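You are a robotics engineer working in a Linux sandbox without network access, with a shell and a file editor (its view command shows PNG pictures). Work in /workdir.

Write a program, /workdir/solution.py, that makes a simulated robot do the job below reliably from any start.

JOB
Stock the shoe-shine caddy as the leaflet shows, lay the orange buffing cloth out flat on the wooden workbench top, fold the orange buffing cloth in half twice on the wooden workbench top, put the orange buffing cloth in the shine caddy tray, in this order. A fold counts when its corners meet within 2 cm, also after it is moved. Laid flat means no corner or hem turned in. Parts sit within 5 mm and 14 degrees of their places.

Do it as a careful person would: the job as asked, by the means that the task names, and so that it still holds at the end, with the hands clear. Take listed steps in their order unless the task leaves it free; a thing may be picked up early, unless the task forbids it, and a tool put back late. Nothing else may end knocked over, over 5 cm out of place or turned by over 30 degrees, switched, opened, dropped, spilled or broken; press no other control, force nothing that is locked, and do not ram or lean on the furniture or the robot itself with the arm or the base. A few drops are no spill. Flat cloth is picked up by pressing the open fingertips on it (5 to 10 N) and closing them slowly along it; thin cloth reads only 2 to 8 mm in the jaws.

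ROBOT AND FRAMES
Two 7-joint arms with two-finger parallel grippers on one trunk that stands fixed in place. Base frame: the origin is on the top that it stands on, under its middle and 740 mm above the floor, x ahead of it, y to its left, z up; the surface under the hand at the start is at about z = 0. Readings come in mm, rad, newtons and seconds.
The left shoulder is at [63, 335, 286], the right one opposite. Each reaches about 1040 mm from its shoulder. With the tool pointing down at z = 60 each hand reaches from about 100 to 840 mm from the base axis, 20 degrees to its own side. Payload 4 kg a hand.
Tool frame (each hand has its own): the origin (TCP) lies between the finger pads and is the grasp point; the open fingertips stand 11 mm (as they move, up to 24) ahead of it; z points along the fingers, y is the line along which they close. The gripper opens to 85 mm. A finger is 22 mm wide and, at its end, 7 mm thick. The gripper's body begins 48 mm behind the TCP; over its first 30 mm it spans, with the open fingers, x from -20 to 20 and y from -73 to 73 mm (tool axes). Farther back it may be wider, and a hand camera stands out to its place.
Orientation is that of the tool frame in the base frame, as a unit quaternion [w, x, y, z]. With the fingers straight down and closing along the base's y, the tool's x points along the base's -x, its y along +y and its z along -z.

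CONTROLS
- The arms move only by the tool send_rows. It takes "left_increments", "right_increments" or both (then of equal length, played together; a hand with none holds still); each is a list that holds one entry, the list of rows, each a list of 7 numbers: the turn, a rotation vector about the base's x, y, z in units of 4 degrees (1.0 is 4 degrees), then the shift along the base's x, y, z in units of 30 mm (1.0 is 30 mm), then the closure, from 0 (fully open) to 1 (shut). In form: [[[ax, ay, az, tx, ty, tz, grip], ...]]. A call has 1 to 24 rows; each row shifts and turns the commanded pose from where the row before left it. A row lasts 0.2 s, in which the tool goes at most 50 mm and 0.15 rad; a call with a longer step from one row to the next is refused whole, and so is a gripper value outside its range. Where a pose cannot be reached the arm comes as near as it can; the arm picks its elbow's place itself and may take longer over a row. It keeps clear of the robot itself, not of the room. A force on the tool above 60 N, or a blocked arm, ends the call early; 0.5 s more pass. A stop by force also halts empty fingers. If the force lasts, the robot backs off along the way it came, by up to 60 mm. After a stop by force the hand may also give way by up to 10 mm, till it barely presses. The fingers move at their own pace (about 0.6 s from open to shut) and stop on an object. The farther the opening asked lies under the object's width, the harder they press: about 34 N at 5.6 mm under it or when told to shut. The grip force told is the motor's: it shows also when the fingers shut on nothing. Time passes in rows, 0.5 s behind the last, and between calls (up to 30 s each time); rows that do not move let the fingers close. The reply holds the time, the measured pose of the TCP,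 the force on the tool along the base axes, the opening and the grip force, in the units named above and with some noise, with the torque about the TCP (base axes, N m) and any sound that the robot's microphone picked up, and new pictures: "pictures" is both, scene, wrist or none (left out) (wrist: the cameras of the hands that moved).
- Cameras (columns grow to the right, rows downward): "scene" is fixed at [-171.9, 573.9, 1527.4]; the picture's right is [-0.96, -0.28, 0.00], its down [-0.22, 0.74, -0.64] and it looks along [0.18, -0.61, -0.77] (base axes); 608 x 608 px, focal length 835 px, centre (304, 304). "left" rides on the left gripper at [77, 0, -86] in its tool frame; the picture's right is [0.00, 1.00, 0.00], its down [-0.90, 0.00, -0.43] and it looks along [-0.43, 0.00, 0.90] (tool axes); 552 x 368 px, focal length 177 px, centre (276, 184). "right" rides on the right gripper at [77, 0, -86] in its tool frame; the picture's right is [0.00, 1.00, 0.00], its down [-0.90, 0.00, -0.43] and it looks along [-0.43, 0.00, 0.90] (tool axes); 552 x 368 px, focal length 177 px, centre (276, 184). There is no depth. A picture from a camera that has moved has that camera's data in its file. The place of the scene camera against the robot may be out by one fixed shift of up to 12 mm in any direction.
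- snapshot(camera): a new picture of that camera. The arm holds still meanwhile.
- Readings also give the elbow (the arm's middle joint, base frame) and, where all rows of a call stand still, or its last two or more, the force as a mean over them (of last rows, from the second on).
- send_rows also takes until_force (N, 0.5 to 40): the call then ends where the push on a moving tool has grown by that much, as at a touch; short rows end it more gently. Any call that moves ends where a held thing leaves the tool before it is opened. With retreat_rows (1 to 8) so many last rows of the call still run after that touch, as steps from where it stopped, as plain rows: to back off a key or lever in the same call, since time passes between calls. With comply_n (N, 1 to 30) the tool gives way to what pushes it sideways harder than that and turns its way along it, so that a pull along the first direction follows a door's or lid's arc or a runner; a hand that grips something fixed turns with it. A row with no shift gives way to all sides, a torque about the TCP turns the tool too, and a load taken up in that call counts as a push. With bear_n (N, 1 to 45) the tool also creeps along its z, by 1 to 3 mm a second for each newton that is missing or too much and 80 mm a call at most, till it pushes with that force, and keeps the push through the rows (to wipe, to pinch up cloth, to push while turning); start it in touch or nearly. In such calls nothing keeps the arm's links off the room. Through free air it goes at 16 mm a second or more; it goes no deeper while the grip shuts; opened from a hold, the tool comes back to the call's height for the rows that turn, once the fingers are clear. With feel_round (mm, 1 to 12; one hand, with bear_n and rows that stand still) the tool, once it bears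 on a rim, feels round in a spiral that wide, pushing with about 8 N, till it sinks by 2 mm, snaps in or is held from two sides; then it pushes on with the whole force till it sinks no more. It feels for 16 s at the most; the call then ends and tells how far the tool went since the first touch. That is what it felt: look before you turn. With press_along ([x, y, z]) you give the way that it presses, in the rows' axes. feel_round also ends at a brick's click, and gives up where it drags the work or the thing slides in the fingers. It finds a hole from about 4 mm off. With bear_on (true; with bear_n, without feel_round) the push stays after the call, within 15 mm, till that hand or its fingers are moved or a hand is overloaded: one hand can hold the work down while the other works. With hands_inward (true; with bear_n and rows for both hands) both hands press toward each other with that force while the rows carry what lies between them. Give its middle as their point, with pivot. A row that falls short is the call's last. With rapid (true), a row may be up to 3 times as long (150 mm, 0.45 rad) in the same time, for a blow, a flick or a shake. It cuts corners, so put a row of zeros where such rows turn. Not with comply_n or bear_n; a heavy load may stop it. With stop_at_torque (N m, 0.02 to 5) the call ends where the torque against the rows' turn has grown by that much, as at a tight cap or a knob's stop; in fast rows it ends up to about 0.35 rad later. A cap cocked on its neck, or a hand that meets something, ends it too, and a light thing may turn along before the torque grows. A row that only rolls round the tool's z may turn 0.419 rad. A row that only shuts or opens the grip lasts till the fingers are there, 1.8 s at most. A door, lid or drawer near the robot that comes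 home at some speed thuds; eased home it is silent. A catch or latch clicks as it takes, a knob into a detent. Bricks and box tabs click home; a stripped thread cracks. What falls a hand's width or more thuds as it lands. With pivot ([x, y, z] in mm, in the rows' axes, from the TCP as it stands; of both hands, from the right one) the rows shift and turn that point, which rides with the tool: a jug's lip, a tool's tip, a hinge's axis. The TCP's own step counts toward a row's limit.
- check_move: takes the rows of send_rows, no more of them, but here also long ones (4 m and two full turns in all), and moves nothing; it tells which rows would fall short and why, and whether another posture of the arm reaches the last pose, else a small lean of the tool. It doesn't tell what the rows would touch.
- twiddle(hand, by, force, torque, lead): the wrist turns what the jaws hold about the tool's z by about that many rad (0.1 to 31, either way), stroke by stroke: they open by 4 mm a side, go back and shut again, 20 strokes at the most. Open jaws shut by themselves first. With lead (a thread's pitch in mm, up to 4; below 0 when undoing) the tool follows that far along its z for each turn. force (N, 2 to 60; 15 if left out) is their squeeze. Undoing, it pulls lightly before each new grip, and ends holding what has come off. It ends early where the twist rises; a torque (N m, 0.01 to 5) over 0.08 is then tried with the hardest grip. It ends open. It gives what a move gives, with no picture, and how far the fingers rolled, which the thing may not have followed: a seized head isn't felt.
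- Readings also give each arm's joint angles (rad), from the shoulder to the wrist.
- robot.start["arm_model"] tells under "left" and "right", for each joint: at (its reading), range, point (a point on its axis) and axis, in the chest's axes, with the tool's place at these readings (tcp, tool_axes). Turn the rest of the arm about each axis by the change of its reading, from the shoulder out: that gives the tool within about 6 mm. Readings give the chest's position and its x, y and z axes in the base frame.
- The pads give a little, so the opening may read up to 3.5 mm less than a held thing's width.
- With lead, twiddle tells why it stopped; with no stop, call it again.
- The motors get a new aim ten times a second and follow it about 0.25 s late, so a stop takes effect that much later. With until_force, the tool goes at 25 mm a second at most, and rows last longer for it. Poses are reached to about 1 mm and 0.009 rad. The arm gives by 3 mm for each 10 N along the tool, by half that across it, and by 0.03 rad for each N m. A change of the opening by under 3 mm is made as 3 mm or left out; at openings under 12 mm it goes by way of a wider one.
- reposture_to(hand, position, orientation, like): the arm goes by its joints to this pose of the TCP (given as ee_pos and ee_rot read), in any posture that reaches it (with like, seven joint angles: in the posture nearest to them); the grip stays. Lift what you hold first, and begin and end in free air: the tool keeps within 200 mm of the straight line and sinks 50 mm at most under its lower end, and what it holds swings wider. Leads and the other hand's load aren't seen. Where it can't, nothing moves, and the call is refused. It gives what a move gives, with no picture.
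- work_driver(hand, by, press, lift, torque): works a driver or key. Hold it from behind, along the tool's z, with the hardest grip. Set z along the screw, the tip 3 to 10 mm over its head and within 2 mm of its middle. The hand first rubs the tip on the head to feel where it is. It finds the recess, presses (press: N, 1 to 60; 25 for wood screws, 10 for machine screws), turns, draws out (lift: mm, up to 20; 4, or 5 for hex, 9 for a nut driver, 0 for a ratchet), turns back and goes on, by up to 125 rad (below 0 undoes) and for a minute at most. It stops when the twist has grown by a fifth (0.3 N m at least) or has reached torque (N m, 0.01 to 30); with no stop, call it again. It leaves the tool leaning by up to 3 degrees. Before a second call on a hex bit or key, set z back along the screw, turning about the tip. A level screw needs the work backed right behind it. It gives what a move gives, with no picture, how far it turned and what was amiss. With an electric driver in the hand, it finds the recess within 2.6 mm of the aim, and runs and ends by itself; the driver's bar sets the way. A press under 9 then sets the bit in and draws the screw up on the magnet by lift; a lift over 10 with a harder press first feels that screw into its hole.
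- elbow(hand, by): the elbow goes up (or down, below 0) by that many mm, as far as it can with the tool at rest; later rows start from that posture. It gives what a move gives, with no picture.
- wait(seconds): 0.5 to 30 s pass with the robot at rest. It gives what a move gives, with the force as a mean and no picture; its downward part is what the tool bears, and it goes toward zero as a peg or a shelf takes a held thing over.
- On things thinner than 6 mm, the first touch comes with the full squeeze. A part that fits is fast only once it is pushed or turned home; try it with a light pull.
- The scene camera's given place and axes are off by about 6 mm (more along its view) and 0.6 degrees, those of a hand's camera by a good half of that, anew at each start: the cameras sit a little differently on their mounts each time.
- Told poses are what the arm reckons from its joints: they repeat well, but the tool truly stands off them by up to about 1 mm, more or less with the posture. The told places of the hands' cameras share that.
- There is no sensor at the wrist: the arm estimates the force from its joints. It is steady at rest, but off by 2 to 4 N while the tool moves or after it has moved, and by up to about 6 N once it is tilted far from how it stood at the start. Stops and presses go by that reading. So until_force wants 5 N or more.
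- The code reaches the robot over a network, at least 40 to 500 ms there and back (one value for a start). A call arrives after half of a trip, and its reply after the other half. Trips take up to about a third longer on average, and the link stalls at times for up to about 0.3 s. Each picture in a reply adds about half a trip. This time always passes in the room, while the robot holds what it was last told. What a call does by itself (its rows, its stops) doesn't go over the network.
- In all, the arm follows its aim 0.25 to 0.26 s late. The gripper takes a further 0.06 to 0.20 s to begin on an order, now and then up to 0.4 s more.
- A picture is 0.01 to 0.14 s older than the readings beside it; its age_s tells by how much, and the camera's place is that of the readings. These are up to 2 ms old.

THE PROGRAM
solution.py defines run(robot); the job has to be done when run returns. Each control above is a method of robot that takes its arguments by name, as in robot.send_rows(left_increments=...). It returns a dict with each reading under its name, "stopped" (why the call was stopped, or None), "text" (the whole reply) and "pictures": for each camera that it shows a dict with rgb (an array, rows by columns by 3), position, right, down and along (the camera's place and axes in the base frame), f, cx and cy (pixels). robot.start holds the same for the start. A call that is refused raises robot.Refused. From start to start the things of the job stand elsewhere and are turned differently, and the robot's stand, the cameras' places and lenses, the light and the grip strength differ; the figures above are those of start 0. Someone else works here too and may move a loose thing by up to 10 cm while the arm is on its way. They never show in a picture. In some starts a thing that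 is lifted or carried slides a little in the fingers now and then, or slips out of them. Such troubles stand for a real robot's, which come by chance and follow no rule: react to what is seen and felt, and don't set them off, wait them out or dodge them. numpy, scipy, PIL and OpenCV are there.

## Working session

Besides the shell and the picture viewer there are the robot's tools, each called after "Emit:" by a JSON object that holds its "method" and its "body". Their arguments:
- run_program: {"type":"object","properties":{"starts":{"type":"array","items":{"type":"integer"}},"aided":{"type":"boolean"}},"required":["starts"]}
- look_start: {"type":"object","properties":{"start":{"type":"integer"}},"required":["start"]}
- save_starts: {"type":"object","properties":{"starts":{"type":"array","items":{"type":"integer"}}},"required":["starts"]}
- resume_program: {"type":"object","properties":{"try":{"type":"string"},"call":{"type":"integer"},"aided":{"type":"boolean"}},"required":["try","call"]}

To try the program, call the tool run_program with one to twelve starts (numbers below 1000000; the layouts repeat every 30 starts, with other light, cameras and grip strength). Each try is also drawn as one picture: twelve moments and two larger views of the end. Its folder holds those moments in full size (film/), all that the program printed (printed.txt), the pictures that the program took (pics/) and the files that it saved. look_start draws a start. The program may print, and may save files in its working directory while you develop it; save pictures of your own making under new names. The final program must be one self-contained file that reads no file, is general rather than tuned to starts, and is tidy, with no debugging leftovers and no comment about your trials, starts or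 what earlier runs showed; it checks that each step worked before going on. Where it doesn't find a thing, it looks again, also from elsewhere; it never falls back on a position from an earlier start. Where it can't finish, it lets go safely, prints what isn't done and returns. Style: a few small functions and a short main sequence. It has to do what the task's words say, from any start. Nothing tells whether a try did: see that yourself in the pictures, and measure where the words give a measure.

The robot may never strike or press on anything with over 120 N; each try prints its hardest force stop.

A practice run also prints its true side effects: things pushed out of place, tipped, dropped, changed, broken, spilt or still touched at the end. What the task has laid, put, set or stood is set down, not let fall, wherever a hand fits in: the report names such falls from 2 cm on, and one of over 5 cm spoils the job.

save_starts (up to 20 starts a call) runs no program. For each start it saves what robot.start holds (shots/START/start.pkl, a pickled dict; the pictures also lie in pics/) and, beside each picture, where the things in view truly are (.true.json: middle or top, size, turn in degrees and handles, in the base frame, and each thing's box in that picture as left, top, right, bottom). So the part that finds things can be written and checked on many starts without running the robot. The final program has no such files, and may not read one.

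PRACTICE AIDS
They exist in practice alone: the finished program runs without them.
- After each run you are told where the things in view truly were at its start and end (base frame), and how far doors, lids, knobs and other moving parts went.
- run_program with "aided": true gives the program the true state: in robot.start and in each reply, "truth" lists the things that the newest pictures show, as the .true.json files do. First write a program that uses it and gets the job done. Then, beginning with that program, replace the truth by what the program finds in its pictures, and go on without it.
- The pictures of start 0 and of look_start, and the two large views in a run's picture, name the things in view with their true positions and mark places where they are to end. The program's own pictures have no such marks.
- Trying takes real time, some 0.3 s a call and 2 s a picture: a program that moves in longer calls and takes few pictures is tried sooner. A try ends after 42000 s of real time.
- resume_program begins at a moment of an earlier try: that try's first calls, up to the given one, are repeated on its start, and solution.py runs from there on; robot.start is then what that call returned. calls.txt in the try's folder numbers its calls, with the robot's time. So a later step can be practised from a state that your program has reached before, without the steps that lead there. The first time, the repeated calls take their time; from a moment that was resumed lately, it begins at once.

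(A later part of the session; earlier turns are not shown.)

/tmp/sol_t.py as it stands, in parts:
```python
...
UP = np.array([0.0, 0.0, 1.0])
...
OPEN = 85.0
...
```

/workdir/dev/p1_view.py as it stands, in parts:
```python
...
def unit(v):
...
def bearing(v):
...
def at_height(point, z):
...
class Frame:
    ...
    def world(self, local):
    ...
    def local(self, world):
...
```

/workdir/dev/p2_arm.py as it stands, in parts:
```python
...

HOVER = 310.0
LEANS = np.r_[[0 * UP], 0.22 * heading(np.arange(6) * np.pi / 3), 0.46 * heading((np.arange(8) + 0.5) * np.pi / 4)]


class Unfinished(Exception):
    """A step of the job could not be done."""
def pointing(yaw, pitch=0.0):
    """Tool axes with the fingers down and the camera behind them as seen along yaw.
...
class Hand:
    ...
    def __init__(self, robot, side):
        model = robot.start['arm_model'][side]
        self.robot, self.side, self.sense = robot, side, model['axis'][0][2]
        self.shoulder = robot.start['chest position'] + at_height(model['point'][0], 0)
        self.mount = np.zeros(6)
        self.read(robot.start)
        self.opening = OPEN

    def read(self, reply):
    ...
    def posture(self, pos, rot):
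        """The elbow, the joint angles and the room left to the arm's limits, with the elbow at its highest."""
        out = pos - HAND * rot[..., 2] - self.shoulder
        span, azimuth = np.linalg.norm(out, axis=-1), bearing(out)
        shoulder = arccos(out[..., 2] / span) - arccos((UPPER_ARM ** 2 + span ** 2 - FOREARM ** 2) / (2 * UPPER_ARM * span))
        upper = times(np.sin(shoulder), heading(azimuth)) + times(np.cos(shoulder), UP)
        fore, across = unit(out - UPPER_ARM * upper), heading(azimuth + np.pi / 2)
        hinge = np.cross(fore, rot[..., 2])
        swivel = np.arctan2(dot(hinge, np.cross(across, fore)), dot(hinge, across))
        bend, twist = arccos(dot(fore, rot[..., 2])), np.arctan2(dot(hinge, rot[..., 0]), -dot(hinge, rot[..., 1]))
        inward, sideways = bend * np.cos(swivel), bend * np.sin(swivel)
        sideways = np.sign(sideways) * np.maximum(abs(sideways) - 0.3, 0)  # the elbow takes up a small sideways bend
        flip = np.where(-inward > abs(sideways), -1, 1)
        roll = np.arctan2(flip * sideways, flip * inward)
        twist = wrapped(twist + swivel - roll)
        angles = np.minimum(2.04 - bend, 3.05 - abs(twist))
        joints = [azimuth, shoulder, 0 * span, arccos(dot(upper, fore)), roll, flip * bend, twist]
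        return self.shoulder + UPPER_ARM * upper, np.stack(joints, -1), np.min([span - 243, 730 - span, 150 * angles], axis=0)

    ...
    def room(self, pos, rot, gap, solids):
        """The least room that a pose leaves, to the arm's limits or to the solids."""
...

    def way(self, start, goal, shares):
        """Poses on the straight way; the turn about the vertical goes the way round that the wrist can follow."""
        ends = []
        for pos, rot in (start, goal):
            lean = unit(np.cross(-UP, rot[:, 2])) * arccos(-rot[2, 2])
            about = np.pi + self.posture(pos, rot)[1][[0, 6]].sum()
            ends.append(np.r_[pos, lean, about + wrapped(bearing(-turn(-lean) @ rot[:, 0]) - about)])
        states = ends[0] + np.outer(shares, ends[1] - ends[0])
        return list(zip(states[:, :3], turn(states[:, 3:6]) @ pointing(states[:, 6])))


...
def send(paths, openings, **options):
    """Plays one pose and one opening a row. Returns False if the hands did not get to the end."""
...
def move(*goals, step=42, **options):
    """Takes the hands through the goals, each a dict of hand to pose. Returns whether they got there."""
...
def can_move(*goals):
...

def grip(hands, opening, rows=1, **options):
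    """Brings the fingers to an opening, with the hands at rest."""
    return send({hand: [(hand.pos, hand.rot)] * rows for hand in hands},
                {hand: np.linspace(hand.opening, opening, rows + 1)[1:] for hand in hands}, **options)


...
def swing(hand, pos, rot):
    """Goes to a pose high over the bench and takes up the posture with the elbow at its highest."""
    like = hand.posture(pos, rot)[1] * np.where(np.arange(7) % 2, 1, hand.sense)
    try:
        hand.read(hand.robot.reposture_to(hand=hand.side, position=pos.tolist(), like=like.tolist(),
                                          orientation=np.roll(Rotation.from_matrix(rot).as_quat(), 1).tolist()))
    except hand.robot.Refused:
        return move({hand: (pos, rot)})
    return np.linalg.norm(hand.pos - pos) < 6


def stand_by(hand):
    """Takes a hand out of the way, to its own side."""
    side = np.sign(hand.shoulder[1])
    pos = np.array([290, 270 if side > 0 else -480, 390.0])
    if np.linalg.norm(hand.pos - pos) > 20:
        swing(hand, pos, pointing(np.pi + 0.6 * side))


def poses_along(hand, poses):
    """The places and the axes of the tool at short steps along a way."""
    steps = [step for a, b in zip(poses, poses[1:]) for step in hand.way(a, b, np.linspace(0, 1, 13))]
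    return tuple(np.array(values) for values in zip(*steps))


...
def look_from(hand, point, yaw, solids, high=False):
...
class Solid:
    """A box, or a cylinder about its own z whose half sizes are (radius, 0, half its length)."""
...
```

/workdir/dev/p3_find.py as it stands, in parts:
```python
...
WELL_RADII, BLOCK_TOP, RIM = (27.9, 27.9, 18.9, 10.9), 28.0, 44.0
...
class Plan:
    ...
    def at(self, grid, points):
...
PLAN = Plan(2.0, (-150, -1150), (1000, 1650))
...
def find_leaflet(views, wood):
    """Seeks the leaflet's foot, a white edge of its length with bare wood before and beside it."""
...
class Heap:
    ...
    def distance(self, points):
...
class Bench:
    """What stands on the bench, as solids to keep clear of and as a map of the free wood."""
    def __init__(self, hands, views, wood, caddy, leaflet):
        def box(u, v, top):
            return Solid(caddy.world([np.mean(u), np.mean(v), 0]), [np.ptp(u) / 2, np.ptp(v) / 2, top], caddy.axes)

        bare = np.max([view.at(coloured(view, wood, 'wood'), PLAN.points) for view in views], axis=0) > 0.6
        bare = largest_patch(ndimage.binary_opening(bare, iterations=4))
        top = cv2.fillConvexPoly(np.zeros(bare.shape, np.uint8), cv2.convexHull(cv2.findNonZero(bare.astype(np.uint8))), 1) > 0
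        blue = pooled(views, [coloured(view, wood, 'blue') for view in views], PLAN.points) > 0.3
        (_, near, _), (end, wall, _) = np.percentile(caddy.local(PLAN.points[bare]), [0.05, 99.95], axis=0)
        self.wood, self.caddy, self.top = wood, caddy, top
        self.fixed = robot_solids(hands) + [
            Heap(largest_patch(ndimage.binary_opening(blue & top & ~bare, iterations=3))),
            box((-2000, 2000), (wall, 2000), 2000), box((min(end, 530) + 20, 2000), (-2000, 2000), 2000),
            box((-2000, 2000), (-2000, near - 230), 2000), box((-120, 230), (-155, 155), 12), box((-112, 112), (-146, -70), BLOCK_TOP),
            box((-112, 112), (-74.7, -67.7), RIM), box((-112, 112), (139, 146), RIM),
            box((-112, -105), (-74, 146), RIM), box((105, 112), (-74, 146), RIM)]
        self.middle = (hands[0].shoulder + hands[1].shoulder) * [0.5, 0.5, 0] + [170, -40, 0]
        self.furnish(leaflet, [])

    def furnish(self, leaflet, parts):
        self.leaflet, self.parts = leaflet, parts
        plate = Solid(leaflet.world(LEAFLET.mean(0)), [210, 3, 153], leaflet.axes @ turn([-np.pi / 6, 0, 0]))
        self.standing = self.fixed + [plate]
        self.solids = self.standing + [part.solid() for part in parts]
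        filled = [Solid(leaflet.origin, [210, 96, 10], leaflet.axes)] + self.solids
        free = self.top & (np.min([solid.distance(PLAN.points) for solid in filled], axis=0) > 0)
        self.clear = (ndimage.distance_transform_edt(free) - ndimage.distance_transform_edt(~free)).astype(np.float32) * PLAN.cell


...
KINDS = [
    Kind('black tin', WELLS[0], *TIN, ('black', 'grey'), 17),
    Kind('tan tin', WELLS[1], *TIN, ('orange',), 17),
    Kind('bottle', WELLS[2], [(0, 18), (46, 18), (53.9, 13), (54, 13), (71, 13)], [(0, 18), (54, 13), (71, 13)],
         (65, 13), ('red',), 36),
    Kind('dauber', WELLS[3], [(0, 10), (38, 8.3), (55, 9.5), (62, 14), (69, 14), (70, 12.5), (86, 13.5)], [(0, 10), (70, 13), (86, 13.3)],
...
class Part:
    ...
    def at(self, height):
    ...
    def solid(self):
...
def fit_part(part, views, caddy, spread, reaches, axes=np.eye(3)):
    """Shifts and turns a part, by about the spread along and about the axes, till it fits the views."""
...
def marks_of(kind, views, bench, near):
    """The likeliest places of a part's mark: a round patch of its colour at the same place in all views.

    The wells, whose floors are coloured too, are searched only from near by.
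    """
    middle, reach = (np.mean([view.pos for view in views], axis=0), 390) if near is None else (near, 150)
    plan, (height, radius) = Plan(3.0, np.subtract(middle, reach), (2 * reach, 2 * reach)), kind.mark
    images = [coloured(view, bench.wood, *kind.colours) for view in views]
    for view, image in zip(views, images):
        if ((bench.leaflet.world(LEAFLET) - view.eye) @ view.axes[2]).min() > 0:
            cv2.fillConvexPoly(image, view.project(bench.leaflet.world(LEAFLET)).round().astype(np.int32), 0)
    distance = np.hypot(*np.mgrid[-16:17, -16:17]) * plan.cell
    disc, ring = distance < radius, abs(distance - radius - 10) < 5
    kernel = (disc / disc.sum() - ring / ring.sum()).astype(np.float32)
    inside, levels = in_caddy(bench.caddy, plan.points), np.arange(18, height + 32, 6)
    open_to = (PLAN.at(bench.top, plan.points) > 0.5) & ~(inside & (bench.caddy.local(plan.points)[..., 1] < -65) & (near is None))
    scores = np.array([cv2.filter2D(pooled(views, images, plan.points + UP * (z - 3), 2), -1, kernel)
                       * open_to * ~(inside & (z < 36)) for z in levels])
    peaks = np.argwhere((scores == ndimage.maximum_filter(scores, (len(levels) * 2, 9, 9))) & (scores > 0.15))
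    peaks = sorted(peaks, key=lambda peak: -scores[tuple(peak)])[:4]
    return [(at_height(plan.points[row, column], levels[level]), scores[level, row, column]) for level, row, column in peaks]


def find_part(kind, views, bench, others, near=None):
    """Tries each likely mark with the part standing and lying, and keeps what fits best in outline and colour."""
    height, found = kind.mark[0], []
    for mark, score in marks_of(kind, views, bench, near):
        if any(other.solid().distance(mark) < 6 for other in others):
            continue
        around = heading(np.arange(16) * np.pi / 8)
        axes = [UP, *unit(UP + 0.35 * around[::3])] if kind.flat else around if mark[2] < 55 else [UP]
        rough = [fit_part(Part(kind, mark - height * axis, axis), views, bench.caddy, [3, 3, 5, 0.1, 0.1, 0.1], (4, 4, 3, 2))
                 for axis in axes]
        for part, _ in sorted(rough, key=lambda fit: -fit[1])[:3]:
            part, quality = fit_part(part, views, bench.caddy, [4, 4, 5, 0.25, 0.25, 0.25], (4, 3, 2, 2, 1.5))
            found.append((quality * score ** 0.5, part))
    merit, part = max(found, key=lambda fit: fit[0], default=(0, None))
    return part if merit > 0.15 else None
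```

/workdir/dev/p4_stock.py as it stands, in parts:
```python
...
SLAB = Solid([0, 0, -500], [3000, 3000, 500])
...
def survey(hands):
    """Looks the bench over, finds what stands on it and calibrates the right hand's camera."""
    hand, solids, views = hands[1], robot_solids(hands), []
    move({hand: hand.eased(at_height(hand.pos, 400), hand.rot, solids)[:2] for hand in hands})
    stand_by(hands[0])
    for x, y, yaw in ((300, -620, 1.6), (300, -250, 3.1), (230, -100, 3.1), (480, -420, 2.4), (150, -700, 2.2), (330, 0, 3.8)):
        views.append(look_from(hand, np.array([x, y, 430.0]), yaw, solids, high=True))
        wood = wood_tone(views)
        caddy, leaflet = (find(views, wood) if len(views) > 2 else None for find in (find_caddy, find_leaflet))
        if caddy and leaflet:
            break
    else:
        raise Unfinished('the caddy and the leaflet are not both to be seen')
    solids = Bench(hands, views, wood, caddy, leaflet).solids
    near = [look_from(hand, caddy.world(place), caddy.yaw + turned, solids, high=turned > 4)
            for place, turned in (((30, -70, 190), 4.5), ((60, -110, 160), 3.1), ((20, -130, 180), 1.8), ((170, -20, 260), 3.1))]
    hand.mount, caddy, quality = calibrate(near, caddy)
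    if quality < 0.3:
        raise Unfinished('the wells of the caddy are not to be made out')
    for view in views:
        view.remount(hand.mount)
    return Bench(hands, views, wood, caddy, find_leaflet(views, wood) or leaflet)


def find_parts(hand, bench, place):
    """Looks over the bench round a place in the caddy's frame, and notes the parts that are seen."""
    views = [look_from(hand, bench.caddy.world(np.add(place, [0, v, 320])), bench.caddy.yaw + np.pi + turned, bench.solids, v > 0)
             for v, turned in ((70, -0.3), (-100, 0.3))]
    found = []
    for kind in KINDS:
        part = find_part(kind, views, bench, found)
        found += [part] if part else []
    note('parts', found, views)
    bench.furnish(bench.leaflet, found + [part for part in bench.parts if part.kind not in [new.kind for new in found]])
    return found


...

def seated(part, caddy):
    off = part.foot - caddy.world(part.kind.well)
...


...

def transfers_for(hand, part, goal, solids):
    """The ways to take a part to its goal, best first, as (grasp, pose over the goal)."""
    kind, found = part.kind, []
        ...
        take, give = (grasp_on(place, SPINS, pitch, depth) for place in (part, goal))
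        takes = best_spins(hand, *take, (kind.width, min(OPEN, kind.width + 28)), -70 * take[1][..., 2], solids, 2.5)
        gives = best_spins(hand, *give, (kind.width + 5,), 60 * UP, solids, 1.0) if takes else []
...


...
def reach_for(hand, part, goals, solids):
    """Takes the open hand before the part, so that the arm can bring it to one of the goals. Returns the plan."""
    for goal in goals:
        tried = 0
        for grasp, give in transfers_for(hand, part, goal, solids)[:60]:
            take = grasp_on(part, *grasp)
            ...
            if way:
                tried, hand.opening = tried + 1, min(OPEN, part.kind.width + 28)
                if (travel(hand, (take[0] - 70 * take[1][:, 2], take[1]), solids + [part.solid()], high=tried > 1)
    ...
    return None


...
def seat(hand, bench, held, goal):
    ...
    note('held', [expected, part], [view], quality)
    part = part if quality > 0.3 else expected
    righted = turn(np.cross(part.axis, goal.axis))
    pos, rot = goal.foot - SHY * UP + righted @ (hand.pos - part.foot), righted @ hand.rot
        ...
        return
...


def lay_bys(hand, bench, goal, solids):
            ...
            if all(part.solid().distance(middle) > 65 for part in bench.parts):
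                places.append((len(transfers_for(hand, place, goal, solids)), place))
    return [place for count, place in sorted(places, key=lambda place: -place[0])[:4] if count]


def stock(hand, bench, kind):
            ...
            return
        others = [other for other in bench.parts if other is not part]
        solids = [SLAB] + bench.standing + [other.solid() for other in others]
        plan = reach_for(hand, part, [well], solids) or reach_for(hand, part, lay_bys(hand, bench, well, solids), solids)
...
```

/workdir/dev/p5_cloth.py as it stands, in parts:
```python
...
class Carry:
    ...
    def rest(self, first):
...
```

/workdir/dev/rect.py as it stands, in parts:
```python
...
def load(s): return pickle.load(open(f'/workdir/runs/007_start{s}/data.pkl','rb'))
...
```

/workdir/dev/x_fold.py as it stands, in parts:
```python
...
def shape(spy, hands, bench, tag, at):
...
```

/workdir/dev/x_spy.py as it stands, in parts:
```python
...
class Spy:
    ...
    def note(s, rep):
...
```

View /workdir/view/a.jpg

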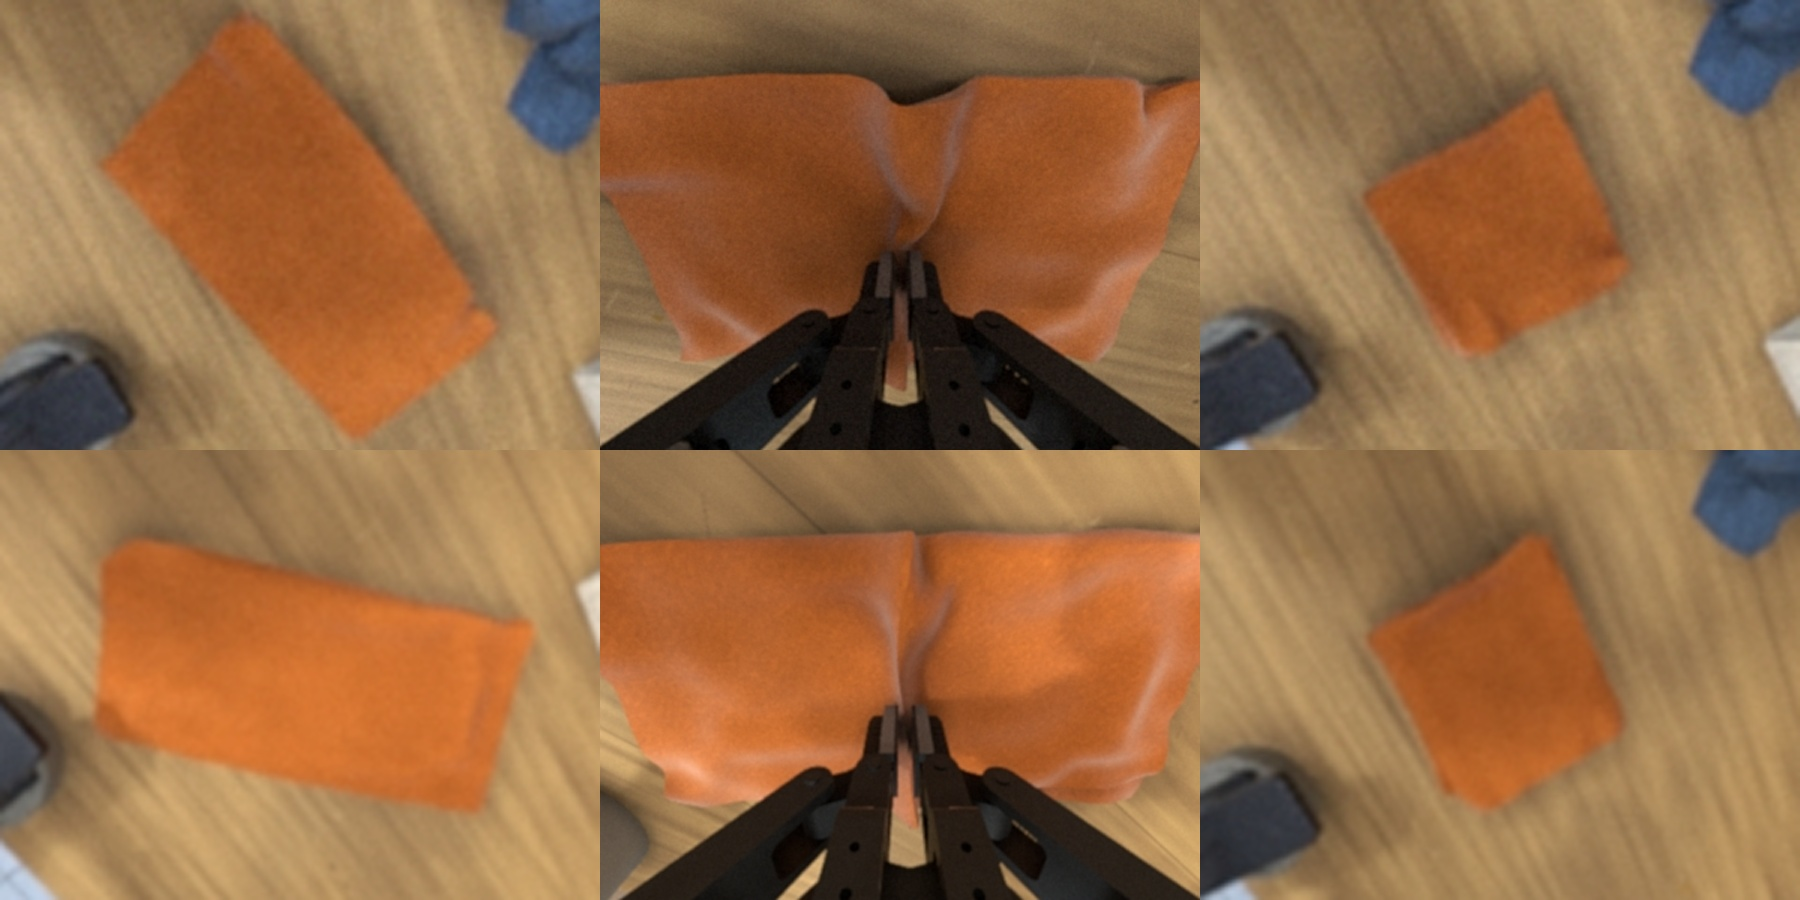

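```bash
cd /workdir; grep -H " flat " runs/037_*/log.txt | awk '{ if ($5+0>=0.965) print }' | sed 's/runs.037_//; s/.log.txt//' | cut -c1-150; grep -h "open 1.0\|open 0.99" runs/03[0-6]_*/log.txt | cut -c1-200 | head; cat dev/t_mock.py dev/mock.py | head -90
```

```text
start14:13 flat t841 share 1.02 sides [291, 317, 291, 313] blunt 7 rag 4 | open 0.99 top 14 [290, 310, 290, 314]
start16:8 flat t518 share 0.97 sides [287, 306, 277, 313] blunt 4 rag 5 | open 0.95 top 13 [288, 316, 282, 294]
start18:8 flat t451 share 0.97 sides [291, 323, 290, 279] blunt 10 rag 8 | open 0.93 top 17 [292, 309, 285, 248]
start18:10 flat t571 share 0.98 sides [291, 312, 292, 296] blunt 10 rag 9 | open 0.95 top 16 [291, 306, 282, 278]
start20:9 flat t612 share 1.02 sides [300, 314, 285, 315] blunt 4 rag 5 | open 1.0 top 16 [289, 314, 296, 317]
start23:5 flat t253 share 0.97 sides [298, 291, 313, 283] blunt 11 rag 8 | open 0.95 top 19 [275, 298, 286, 314]
c t 380.5 own [[181, -350, 1], [393, -144, 7], [179, 85, 5], [-33, -118, 1]] open 1.0 top 8.0 area 1.16
c sides [296, 313, 294, 316] diag [435, 427] z [1, 7, 5, 1] open 1.0 top 8.0 area 1.01
# smoke test with a scripted cloth: python3 dev/t_mock.py START
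import sys
s=open('/workdir/solution.py').read()+'''
_find=find_cloth;_n=[0];_L=[None];_lay=lay_down
def lay_down(c,*a):
    _L[0]=c.lane;return _lay(c,*a)
def _box(a,b,w):
    C=_L[0].world([[a,-w,3],[b,-w,3],[b,w,3],[a,w,3]]);return Sheet(np.concatenate([np.linspace(C[k-1],C[k],120,endpoint=False) for k in range(4)]))
def find_cloth(h,b,g):
    import time;s=_find(h,b,b.middle+[0,-100,0]);_n[0]+=1;n=_n[0];print(n,round(time.process_time()))
    return s if n==1 else _box(-260,0,80) if n==2 else _box(-283,17,150) if n in(3,4) else _box(-130,12,150) if n==5 else _box(-125,20,72)
'''
open('/tmp/sol_t.py','w').write(s)
exec(open('/workdir/dev/mock.py').read().replace('/workdir/solution.py','/tmp/sol_t.py'))
print(open('/tmp/mock/log.txt').read())
# smoke test: kinematic robot, pictures = stored picture warped over the bench plane
import sys,os,pickle,runpy,time,numpy as np,cv2
from scipy.spatial.transform import Rotation as Rot
sys.path.insert(0,'/workdir/dev');from rect import load
class Mock:
    class Refused(Exception):pass
    def __init__(s,n):
        s.start=pickle.load(open(f'/workdir/shots/{n}/start.pkl','rb'));s.D,s.T=load(n);s.start['truth']=list(s.T.values());s.S=dict(s.start);s.n=0
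        s.cam={}
        for h in('left','right'):
            P=s.start['pictures'][h];R=s.rot(h);s.cam[h]={k:R.T@(P[k]-(np.array(s.S[h+'_ee_pos']) if k=='position' else 0)) for k in('position','right','down','along')}
    def rot(s,h): return Rot.from_quat(np.roll(s.S[h+'_ee_rot'],-1)).as_matrix()
    def rep(s): s.n+=1;s.S['time_s']=s.n;s.S['text']='';s.S['stopped']=None;return dict(s.S)
    def send_rows(s,**k):
        for h in('left','right'):
            if h+'_increments' not in k: continue
            rows=k[h+'_increments'][0];assert 1<=len(rows)<=24
            import json;json.dumps(k)
            for r in rows:
                r=np.array(r);assert np.linalg.norm(r[3:6])*30<=50 and np.radians(np.linalg.norm(r[:3])*4)<=.15 and 0<=r[6]<=1,r
                s.S[h+'_ee_pos']=list(s.S[h+'_ee_pos']+r[3:6]*30);s.S[h+'_ee_rot']=list(np.roll(Rot.from_matrix(Rot.from_rotvec(np.radians(r[:3]*4)).as_matrix()@s.rot(h)).as_quat(),1))
                s.S[h+'_finger_gap']=max(85*(1-r[6]),float(os.environ.get('GAP',3)))
        return s.rep()
    def reposture_to(s,hand,position,orientation,like):
        import json;json.dumps([position,orientation,like])
        s.S[hand+'_ee_pos']=position;s.S[hand+'_ee_rot']=orientation;return s.rep()
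    def wait(s,seconds): return s.rep()
    def check_move(s,**k): return {'text':'','stopped':None}
    def snapshot(s,camera):
        R=s.rot(camera);P=dict(s.start['pictures'][camera])
        for k,v in s.cam[camera].items(): P[k]=R@v+(np.array(s.S[camera+'_ee_pos']) if k=='position' else 0)
        d=min((d for d in s.D if d['side']==camera),key=lambda d:np.linalg.norm(d['pic']['position']-P['position']))['pic']
        I,J=np.meshgrid(np.arange(552),np.arange(368));ray=((I-275.5)/P['f'])[...,None]*P['right']+((J-183.5)/P['f'])[...,None]*P['down']+P['along']
        X=P['position']+ray*(-P['position'][2]/np.minimum(ray[...,2:],-1e-3))-d['position'];w=np.maximum(X@d['along'],1)
        P['rgb']=cv2.remap(d['rgb'],(275.5+d['f']*(X@d['right'])/w).astype('f4'),(183.5+d['f']*(X@d['down'])/w).astype('f4'),1,borderMode=cv2.BORDER_REPLICATE)
        return {'pictures':{camera:P},'text':'taken','stopped':None,'truth':list(s.T.values())}
os.makedirs('/tmp/mock',exist_ok=True);os.chdir('/tmp/mock');t=time.time()
m=Mock(int(sys.argv[1]));runpy.run_path('/workdir/solution.py')['run'](m);print('calls',m.n,'cpu',round(time.time()-t))
```

```bash
cd /workdir
python3 - <<'E'
import cv2,numpy as np
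a=cv2.imread('shots/2/pics/000_scene.png'); b=cv2.imread('shots/3/pics/000_scene.png')
import glob
print(glob.glob('runs/038_start2/film/*'))
c=cv2.imread(sorted(glob.glob('runs/038_start2/film/*'))[3]); print(c.shape)
c=cv2.resize(c,None,fx=608/c.shape[0],fy=608/c.shape[0])
cv2.imwrite('view/a.jpg',np.hstack([a,b,c]))
import pickle,json
t=json.load(open('shots/2/pics/000_scene.true.json'))
for x in t: print({k:v for k,v in x.items() if k in('name','centre','top','size','yaw')})
E
```

```text
['runs/038_start2/film/02_30s.png', 'runs/038_start2/film/04_54s.png', 'runs/038_start2/film/11_141s.png', 'runs/038_start2/film/03_40s.png', 'runs/038_start2/film/10_134s.png', 'runs/038_start2/film/05_66s.png', 'runs/038_start2/film/00_0s.png', 'runs/038_start2/film/09_116s.png', 'runs/038_start2/film/08_110s.png', 'runs/038_start2/film/01_18s.png', 'runs/038_start2/film/07_98s.png', 'runs/038_start2/film/06_77s.png']
(400, 640, 3)Traceback (most recent call last):
  File "<stdin>", line 10, in <module>
AttributeError: 'str' object has no attribute 'items'
```

View /workdir/view/a.jpg

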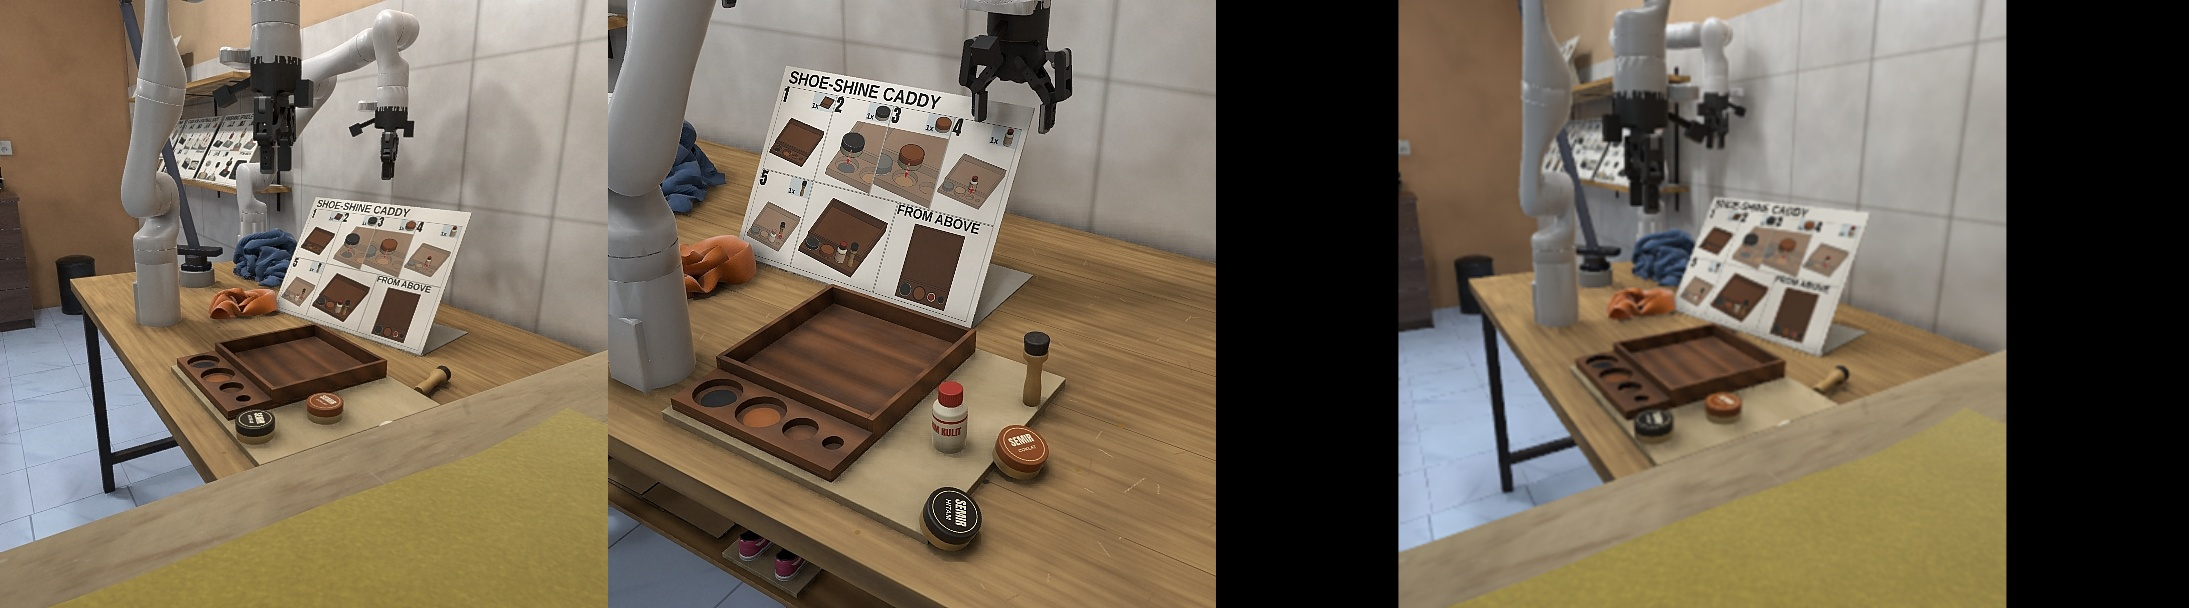

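```bash
cd /workdir; for f in runs/037_*/moves.txt runs/038_*/moves.txt; do grep -A1 "leant" $f | grep -v "^--" | head -2 | cut -c1-210 | sed "s|^|$(echo $f | cut -d/ -f2) |"; done; python3 - <<'E'
import json
for s in (3,2):
    t=json.load(open(f'/workdir/shots/{s}/pics/000_scene.true.json'))
    L=[v for v in t.values() if isinstance(v,list) and v and isinstance(v[0],dict)][0]
    print([x['name'] for x in L])
E
```

```text
037_start1 #   ! 268.6 the right upper arm leant on something, up to 9 N
037_start1 98 268.6 lay_down<flatten send   l[-22.8, -184.9, 322.1] F[0, 1, 0] g3.2 r[147.7, -346.5, 322.9] F[8, 3, 2] g4.3
037_start16 #   ! 93.2 the left wrist leant on something, up to 13 N
037_start16 31 93.2 swing<get_ready send   l[206.7, 3.8, 337.4] F[21, 19, -3] g36.4
037_start18 #   ! 233.5 the right upper arm leant on something, up to 8 N
037_start18 82 233.5 lay_down<flatten send   l[-20.9, -167.1, 321.6] F[5, 0, 1] g2.6 r[145.4, -325.0, 322.7] F[2, 6, 0] g4.0
037_start23 #   ! 102.9 the right upper arm leant on something, up to 4 N
037_start23 37 102.9 lay_down<flatten send   l[-24.0, -174.7, 321.6] F[-1, 1, 0] g3.1 r[145.9, -337.0, 322.1] F[4, 5, 3] g2.1
038_start12 #   ! 11.3 the left upper arm leant on something, up to 16 N
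038_start12 2 11.3 swing<stand_by repo   l[290.1, 269.0, 388.4] F[2, -4, 0] g85.2 q[0.2, -0.2, -0.0, 1.8, 0.0, 1.6, -0.9]
038_start2 #   ! 11.5 the left upper arm leant on something, up to 17 N
038_start2 2 11.5 swing<stand_by repo   l[289.8, 269.5, 389.3] F[1, -3, 3] g85.3 q[0.2, -0.2, -0.0, 1.8, 0.0, 1.6, -0.9]
038_start29 #   ! 11.4 the left upper arm leant on something, up to 12 N
038_start29 2 11.4 swing<stand_by repo   l[290.1, 269.5, 388.8] F[0, -5, 0] g85.3 q[0.2, -0.2, -0.0, 1.8, 0.0, 1.6, -0.9]
038_start6 #   ! 10.8 the left upper arm leant on something, up to 17 N
038_start6 2 10.8 swing<stand_by repo   l[290.8, 269.1, 388.6] F[0, -5, 0] g85.1 q[0.3, -0.2, 0.0, 1.8, 0.0, 1.6, -0.9]
['black polish tin', 'tan polish tin', 'leather cream bottle', 'polish dauber', 'orange buffing cloth', 'wooden workbench top', 'shine caddy tray', 'caddy leaflet', 'blue work t-shirt', 'wooden shine caddy', 'shining board']
['black polish tin', 'tan polish tin', 'leather cream bottle', 'polish dauber', 'orange buffing cloth', 'wooden workbench top', 'shine caddy tray', 'caddy leaflet', 'wooden shine caddy', 'shining board']
```

```bash
cd /workdir; cat runs/037_*/log.txt runs/038_*/log.txt | grep "  ! " | grep -v leant | sed -E 's/^  ! [0-9.]+ //; s/[0-9.]+/N/g' | cut -c1-140 | sort | uniq -c | sort -rn | head -14; cat runs/037_*/moves.txt | grep -c " repo "; grep -B3 -A2 "refused" runs/037_start16/moves.txt | cut -c1-150 | head -14
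```

```text
    108 stops so far: N
     82 hardest press of base, trunk or arm so far: N N
     18   ! refused reposture_to it found no way there; nothing moved
     11 right hand would fall short: row N (row N: the arm would meet the robot's body; short by N mm and N rad; no clear posture reaches the last p
      8 stopped in row N (right hand): the held thing left the tool; the commanded pose is now the measured one
      8 left hand short: row N (row N: the arm would meet the other arm; short by N mm and N rad)
      5 right hand short: row N (row N: the arm would meet the robot's body; short by N mm and N rad)
      4 stopped in row N (left hand): the held thing left the tool; the commanded pose is now the measured one
      2 right hand would fall short: row N, N, N (row N: the arm would meet the robot's body; short by N mm and N rad; another posture of the arm re
      2 left hand would fall short: row N (row N: the arm would meet the other arm; short by N mm and N rad; another posture of the arm reaches the 
      1 stopped in row N (right hand): the arm was blocked (hand on the other arm); the commanded pose is now the measured one
      1 left hand would fall short: row N, N (row N: the arm would meet the robot's body; short by N mm and N rad; another posture of the arm reache
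      1 left hand would fall short: row N (row N: the arm would meet the robot's body; short by N mm and N rad; no clear posture reaches the last po
      1 left hand would fall short: row N (row N: the arm would meet the robot's body; short by N mm and N rad; another posture of the arm reaches t
543
29 83.7 swing<find_cloth repo   r[229.4, -90.2, 440.3] F[-1, -1, 0] g85.2
30 83.7 look<find_cloth snap {'camera': 'right'} 
# 2 flat t84 share 0.29 sides [241, 128, 259, 97] blunt 20 rag 19 | open 0.29 top 49 [112, 155, 60, 178]
#   ! refused reposture_to it found no way there; nothing moved
#   ! 93.2 left hand short: row 20 (row 20: the arm would meet the other arm; short by 15.0 mm and 0.122 rad)
#   ! 93.2 the left wrist leant on something, up to 13 N
--
78 245.9 swing<find_cloth repo   r[196.7, -127.6, 440.2] F[0, -2, 0] g35.6
79 245.9 look<find_cloth snap {'camera': 'right'} 
# 4 flat t246 share 0.69 sides [266, 260, 274, 212] blunt 30 rag 25 | open 0.67 top 34 [207, 255, 196, 191]
#   ! refused reposture_to it found no way there; nothing moved
80 254.0 swing<get_ready send   l[108.3, -25.6, 333.0] F[0, -2, -1] g36.4
#   ! refused reposture_to it found no way there; nothing moved
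81 256.5 swing<get_ready send   r[308.6, -143.6, 333.2] F[-1, -2, 1] g35.6
```

```bash
cd /workdir/dev; cp p5_cloth.py old_p5c.py; python3 - <<'E'
import re
def sub(f, a, b, n=1):
    s=open(f).read(); assert s.count(a)>=1, (f,a); open(f,'w').write(s.replace(a,b) if n==0 else s.replace(a,b,n))
# ---- arms
f='p2_arm.py'
sub(f,"""        self.mount = np.zeros(6)
""","""        self.mount, self.rest = np.zeros(6), RESTS[side][-1]
""")
sub(f,"""HOVER = 310.0
""","""HOVER = 310.0
RESTS = {'left': [(290, 270, 390), (340, 155, 470)], 'right': [(290, -480, 390)]}
""")
sub(f,"angles = np.minimum(2.04 - bend, 3.05 - abs(twist))","angles = np.min([2.04 - bend, 3.05 - abs(twist), shoulder + 0.45], axis=0)")
sub(f,"""    def way(self, start""","""    def rest_pose(self, place):
        return np.array(place, float), pointing(np.pi + 0.6 * np.sign(self.shoulder[1]))

    def at_rest(self):
        return Solid(np.add(self.rest, 180 * UP), [85, 0, 205])

    def way(self, start""")
sub(f,'''def grip(hands, opening, rows=1, **options):
    """Brings the fingers to an opening, with the hands at rest."""
    return send({hand: [(hand.pos, hand.rot)] * rows for hand in hands},
                {hand: np.linspace(hand.opening, opening, rows + 1)[1:] for hand in hands}, **options)
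''','''def grip(hands, opening, rows=1, slides=(0, 0), **options):
    """Brings the fingers to an opening, while each hand slides so far along the line of its fingers."""
    shares = np.linspace(0, 1, rows + 1)[1:]
    return send({hand: [(hand.pos + share * slide * hand.rot[:, 1], hand.rot) for share in shares] for hand, slide in zip(hands, slides)},
                {hand: hand.opening + shares * (opening - hand.opening) for hand in hands}, **options)
''')
sub(f,"        return move({hand: (pos, rot)})\n    return np","        return can_move({hand: (pos, rot)}) and move({hand: (pos, rot)})\n    return np")
s=open(f).read(); i=s.index('    side = np.sign(hand.shoulder[1])\n    pos = np.array([290'); j=s.index('def poses_along')
open(f,'w').write(s[:i]+"    return np.linalg.norm(hand.pos - hand.rest) < 20 or swing(hand, *hand.rest_pose(hand.rest))\n\n\n"+s[j:])
# ---- find
f='p3_find.py'
sub(f,"(_, near, _), (end, wall, _) = np.percentile(caddy.local(PLAN.points[bare]), [0.05, 99.95], axis=0)",
"(start, near, _), (end, wall, _) = np.percentile(caddy.local(PLAN.points[bare]), [0.05, 99.95], axis=0)\n        start = min(start, caddy.local(hands[0].shoulder)[0] - 45)")
sub(f,"            box((-2000, 2000), (-2000, near - 230), 2000), box((-120, 230), (-155, 155), 12), box((-112, 112), (-146, -70), BLOCK_TOP),",
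"            box((-2000, 2000), (-2000, near - 230), 2000), box((-2000, start - 45), (wall - 300, 2000), 2000),\n            box((-120, 230), (-155, 155), 12), box((-112, 112), (-146, -70), BLOCK_TOP),")
sub(f,"""        self.clear = (ndimage""","""        self.headroom = np.min([solid.distance(PLAN.points + 60 * UP) for solid in self.solids], axis=0).astype(np.float32)
        self.clear = (ndimage""")
sub(f,"[(0, 18), (46, 18), (53.9, 13), (54, 13), (71, 13)], [(0, 18), (54, 13), (71, 13)],\n         (65, 13)","[(0, 18), (46, 18), (55, 12), (71, 12)], [(0, 18), (56, 12), (71, 12)], (65, 13)")
sub(f,"(len(levels) * 2, 9, 9))) & (scores > 0.15))\n    peaks = sorted(peaks, key=lambda peak: -scores[tuple(peak)])[:4]","(7, 9, 9))) & (scores > 0.15))\n    peaks = sorted(peaks, key=lambda peak: -scores[tuple(peak)])[:5]")
sub(f,"axes = [UP, *unit(UP + 0.35 * around[::3])] if kind.flat else around if mark[2] < 55 else [UP]","axes = [UP, *(unit(UP + 0.35 * around[::3]) if kind.flat else around if mark[2] < 55 else [])]")
sub(f,"            found.append((quality * score ** 0.5, part))","            if part.at([0, kind.length])[:, 2].min() > -6:\n                found.append((quality * score ** 0.5, part))")
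sub(f,"return part if merit > 0.15 else None","return part if merit > (0.22 if near is None else 0.38) else None")
sub(f,"        self.furnish(leaflet, [])\n","""        self.furnish(leaflet, [])

    def part(self, kind):
        return next((part for part in self.parts if part.kind is kind), None)

    def others(self, kind):
        return [part for part in self.parts if part.kind is not kind]
""")
E
python3 - <<'E'
f='/workdir/dev/p4_stock.py'
s=open(f).read()
i=s.index('def find_parts'); j=s.index('def seated')
s=s[:i]+'''def note_parts(bench, views, near=None):
    """Brings the places of the loose parts up to date from these views. Returns the parts that are seen."""
    placed, found = [part for part in bench.parts if seated(part, bench.caddy)], []
    for kind in KINDS:
        if kind not in [part.kind for part in placed]:
            found += filter(None, [find_part(kind, views, bench, placed + found, near)])
    note('close' if near is not None else 'parts', found, views)
    bench.furnish(bench.leaflet, found + [part for part in bench.parts if part.kind not in [new.kind for new in found]])
    return found


def find_parts(hand, bench):
    """Looks over the bench round the caddy till the places of all parts are known."""
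    for place in ((190, 0), (60, 20), (330, 60), (200, 200), (-180, 120)):
        if len(bench.parts) < len(KINDS):
            note_parts(bench, [look_from(hand, bench.caddy.world([*np.add(place, (u, v)), 320]), bench.caddy.yaw + np.pi - v / 300,
                                         bench.solids, high=v > 0) for u, v in ((0, 70), (-70, -15), (0, -100))])


def locate(hand, bench, kind):
    """The part as it is seen from two sides close by, and the two views."""
    for _ in range(3):
        find_parts(hand, bench)
        if bench.part(kind):
            middle = bench.part(kind).at(kind.mark[0])
            views = [look_from(hand, at_height(middle, 165), bearing(hand.shoulder - middle) + turned, bench.solids, turned > 0)
                     for turned in (1.2, -1.2)]
            bench.furnish(bench.leaflet, bench.others(kind))
            note_parts(bench, views, middle)
            if bench.part(kind):
                return bench.part(kind), views
    raise Unfinished(f'the {kind.name} is not to be seen')


'''+s[j:]
def sub(a,b):
    global s; assert a in s,a; s=s.replace(a,b)
sub("    return Bench(hands, views, wood, caddy, find_leaflet(views, wood) or leaflet)\n","""    bench = Bench(hands, views, wood, caddy, find_leaflet(views, wood) or leaflet)
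    hands[0].rest = max(RESTS['left'], key=lambda place: min(hands[0].room(*hands[0].rest_pose(place), OPEN, bench.solids), 20))
    return bench
""")
sub("def transfers_for(hand, part, goal, solids):","def transfers_for(hand, part, goal, solids, opening):")
sub("(kind.width, min(OPEN, kind.width + 28)), -70","(kind.width, opening), -70")
sub("""    for goal in goals:
        tried = 0
        for grasp, give in transfers_for(hand, part, goal, solids)[:60]:""","""    for goal, opening in product(goals, part.kind.width + np.array([28, 10])):
        tried = 0
        for grasp, give in transfers_for(hand, part, goal, solids, opening)[:60]:""")
sub("tried + 1, min(OPEN, part.kind.width + 28)","tried + 1, opening")
sub("len(transfers_for(hand, place, goal, solids))","len(transfers_for(hand, place, goal, solids, kind.width + 28))")
sub("""    part = part if quality > 0.3 else expected
""","""    part = part if quality > max(0.3, 0.15 + fit_part(expected, [view], bench.caddy, [1e-3] * 6, (2, 2, 2))[1]) else expected
""")
sub("        others = [other for other in bench.parts if other is not part]\n        solids = [SLAB]","        others = bench.others(kind)\n        solids = [SLAB]")
open(f,'w').write(s)
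E
grep -n "def survey" -A8 p4_stock.py | head -12
```

```text
10:def survey(hands):
11-    """Looks the bench over, finds what stands on it and calibrates the right hand's camera."""
12-    hand, solids, views = hands[1], robot_solids(hands), []
13-    move({hand: hand.eased(at_height(hand.pos, 400), hand.rot, solids)[:2] for hand in hands})
14-    stand_by(hands[0])
15-    for x, y, yaw in ((300, -620, 1.6), (300, -250, 3.1), (230, -100, 3.1), (480, -420, 2.4), (150, -700, 2.2), (330, 0, 3.8)):
16-        views.append(look_from(hand, np.array([x, y, 430.0]), yaw, solids, high=True))
17-        wood = wood_tone(views)
18-        caddy, leaflet = (find(views, wood) if len(views) > 2 else None for find in (find_caddy, find_leaflet))
```

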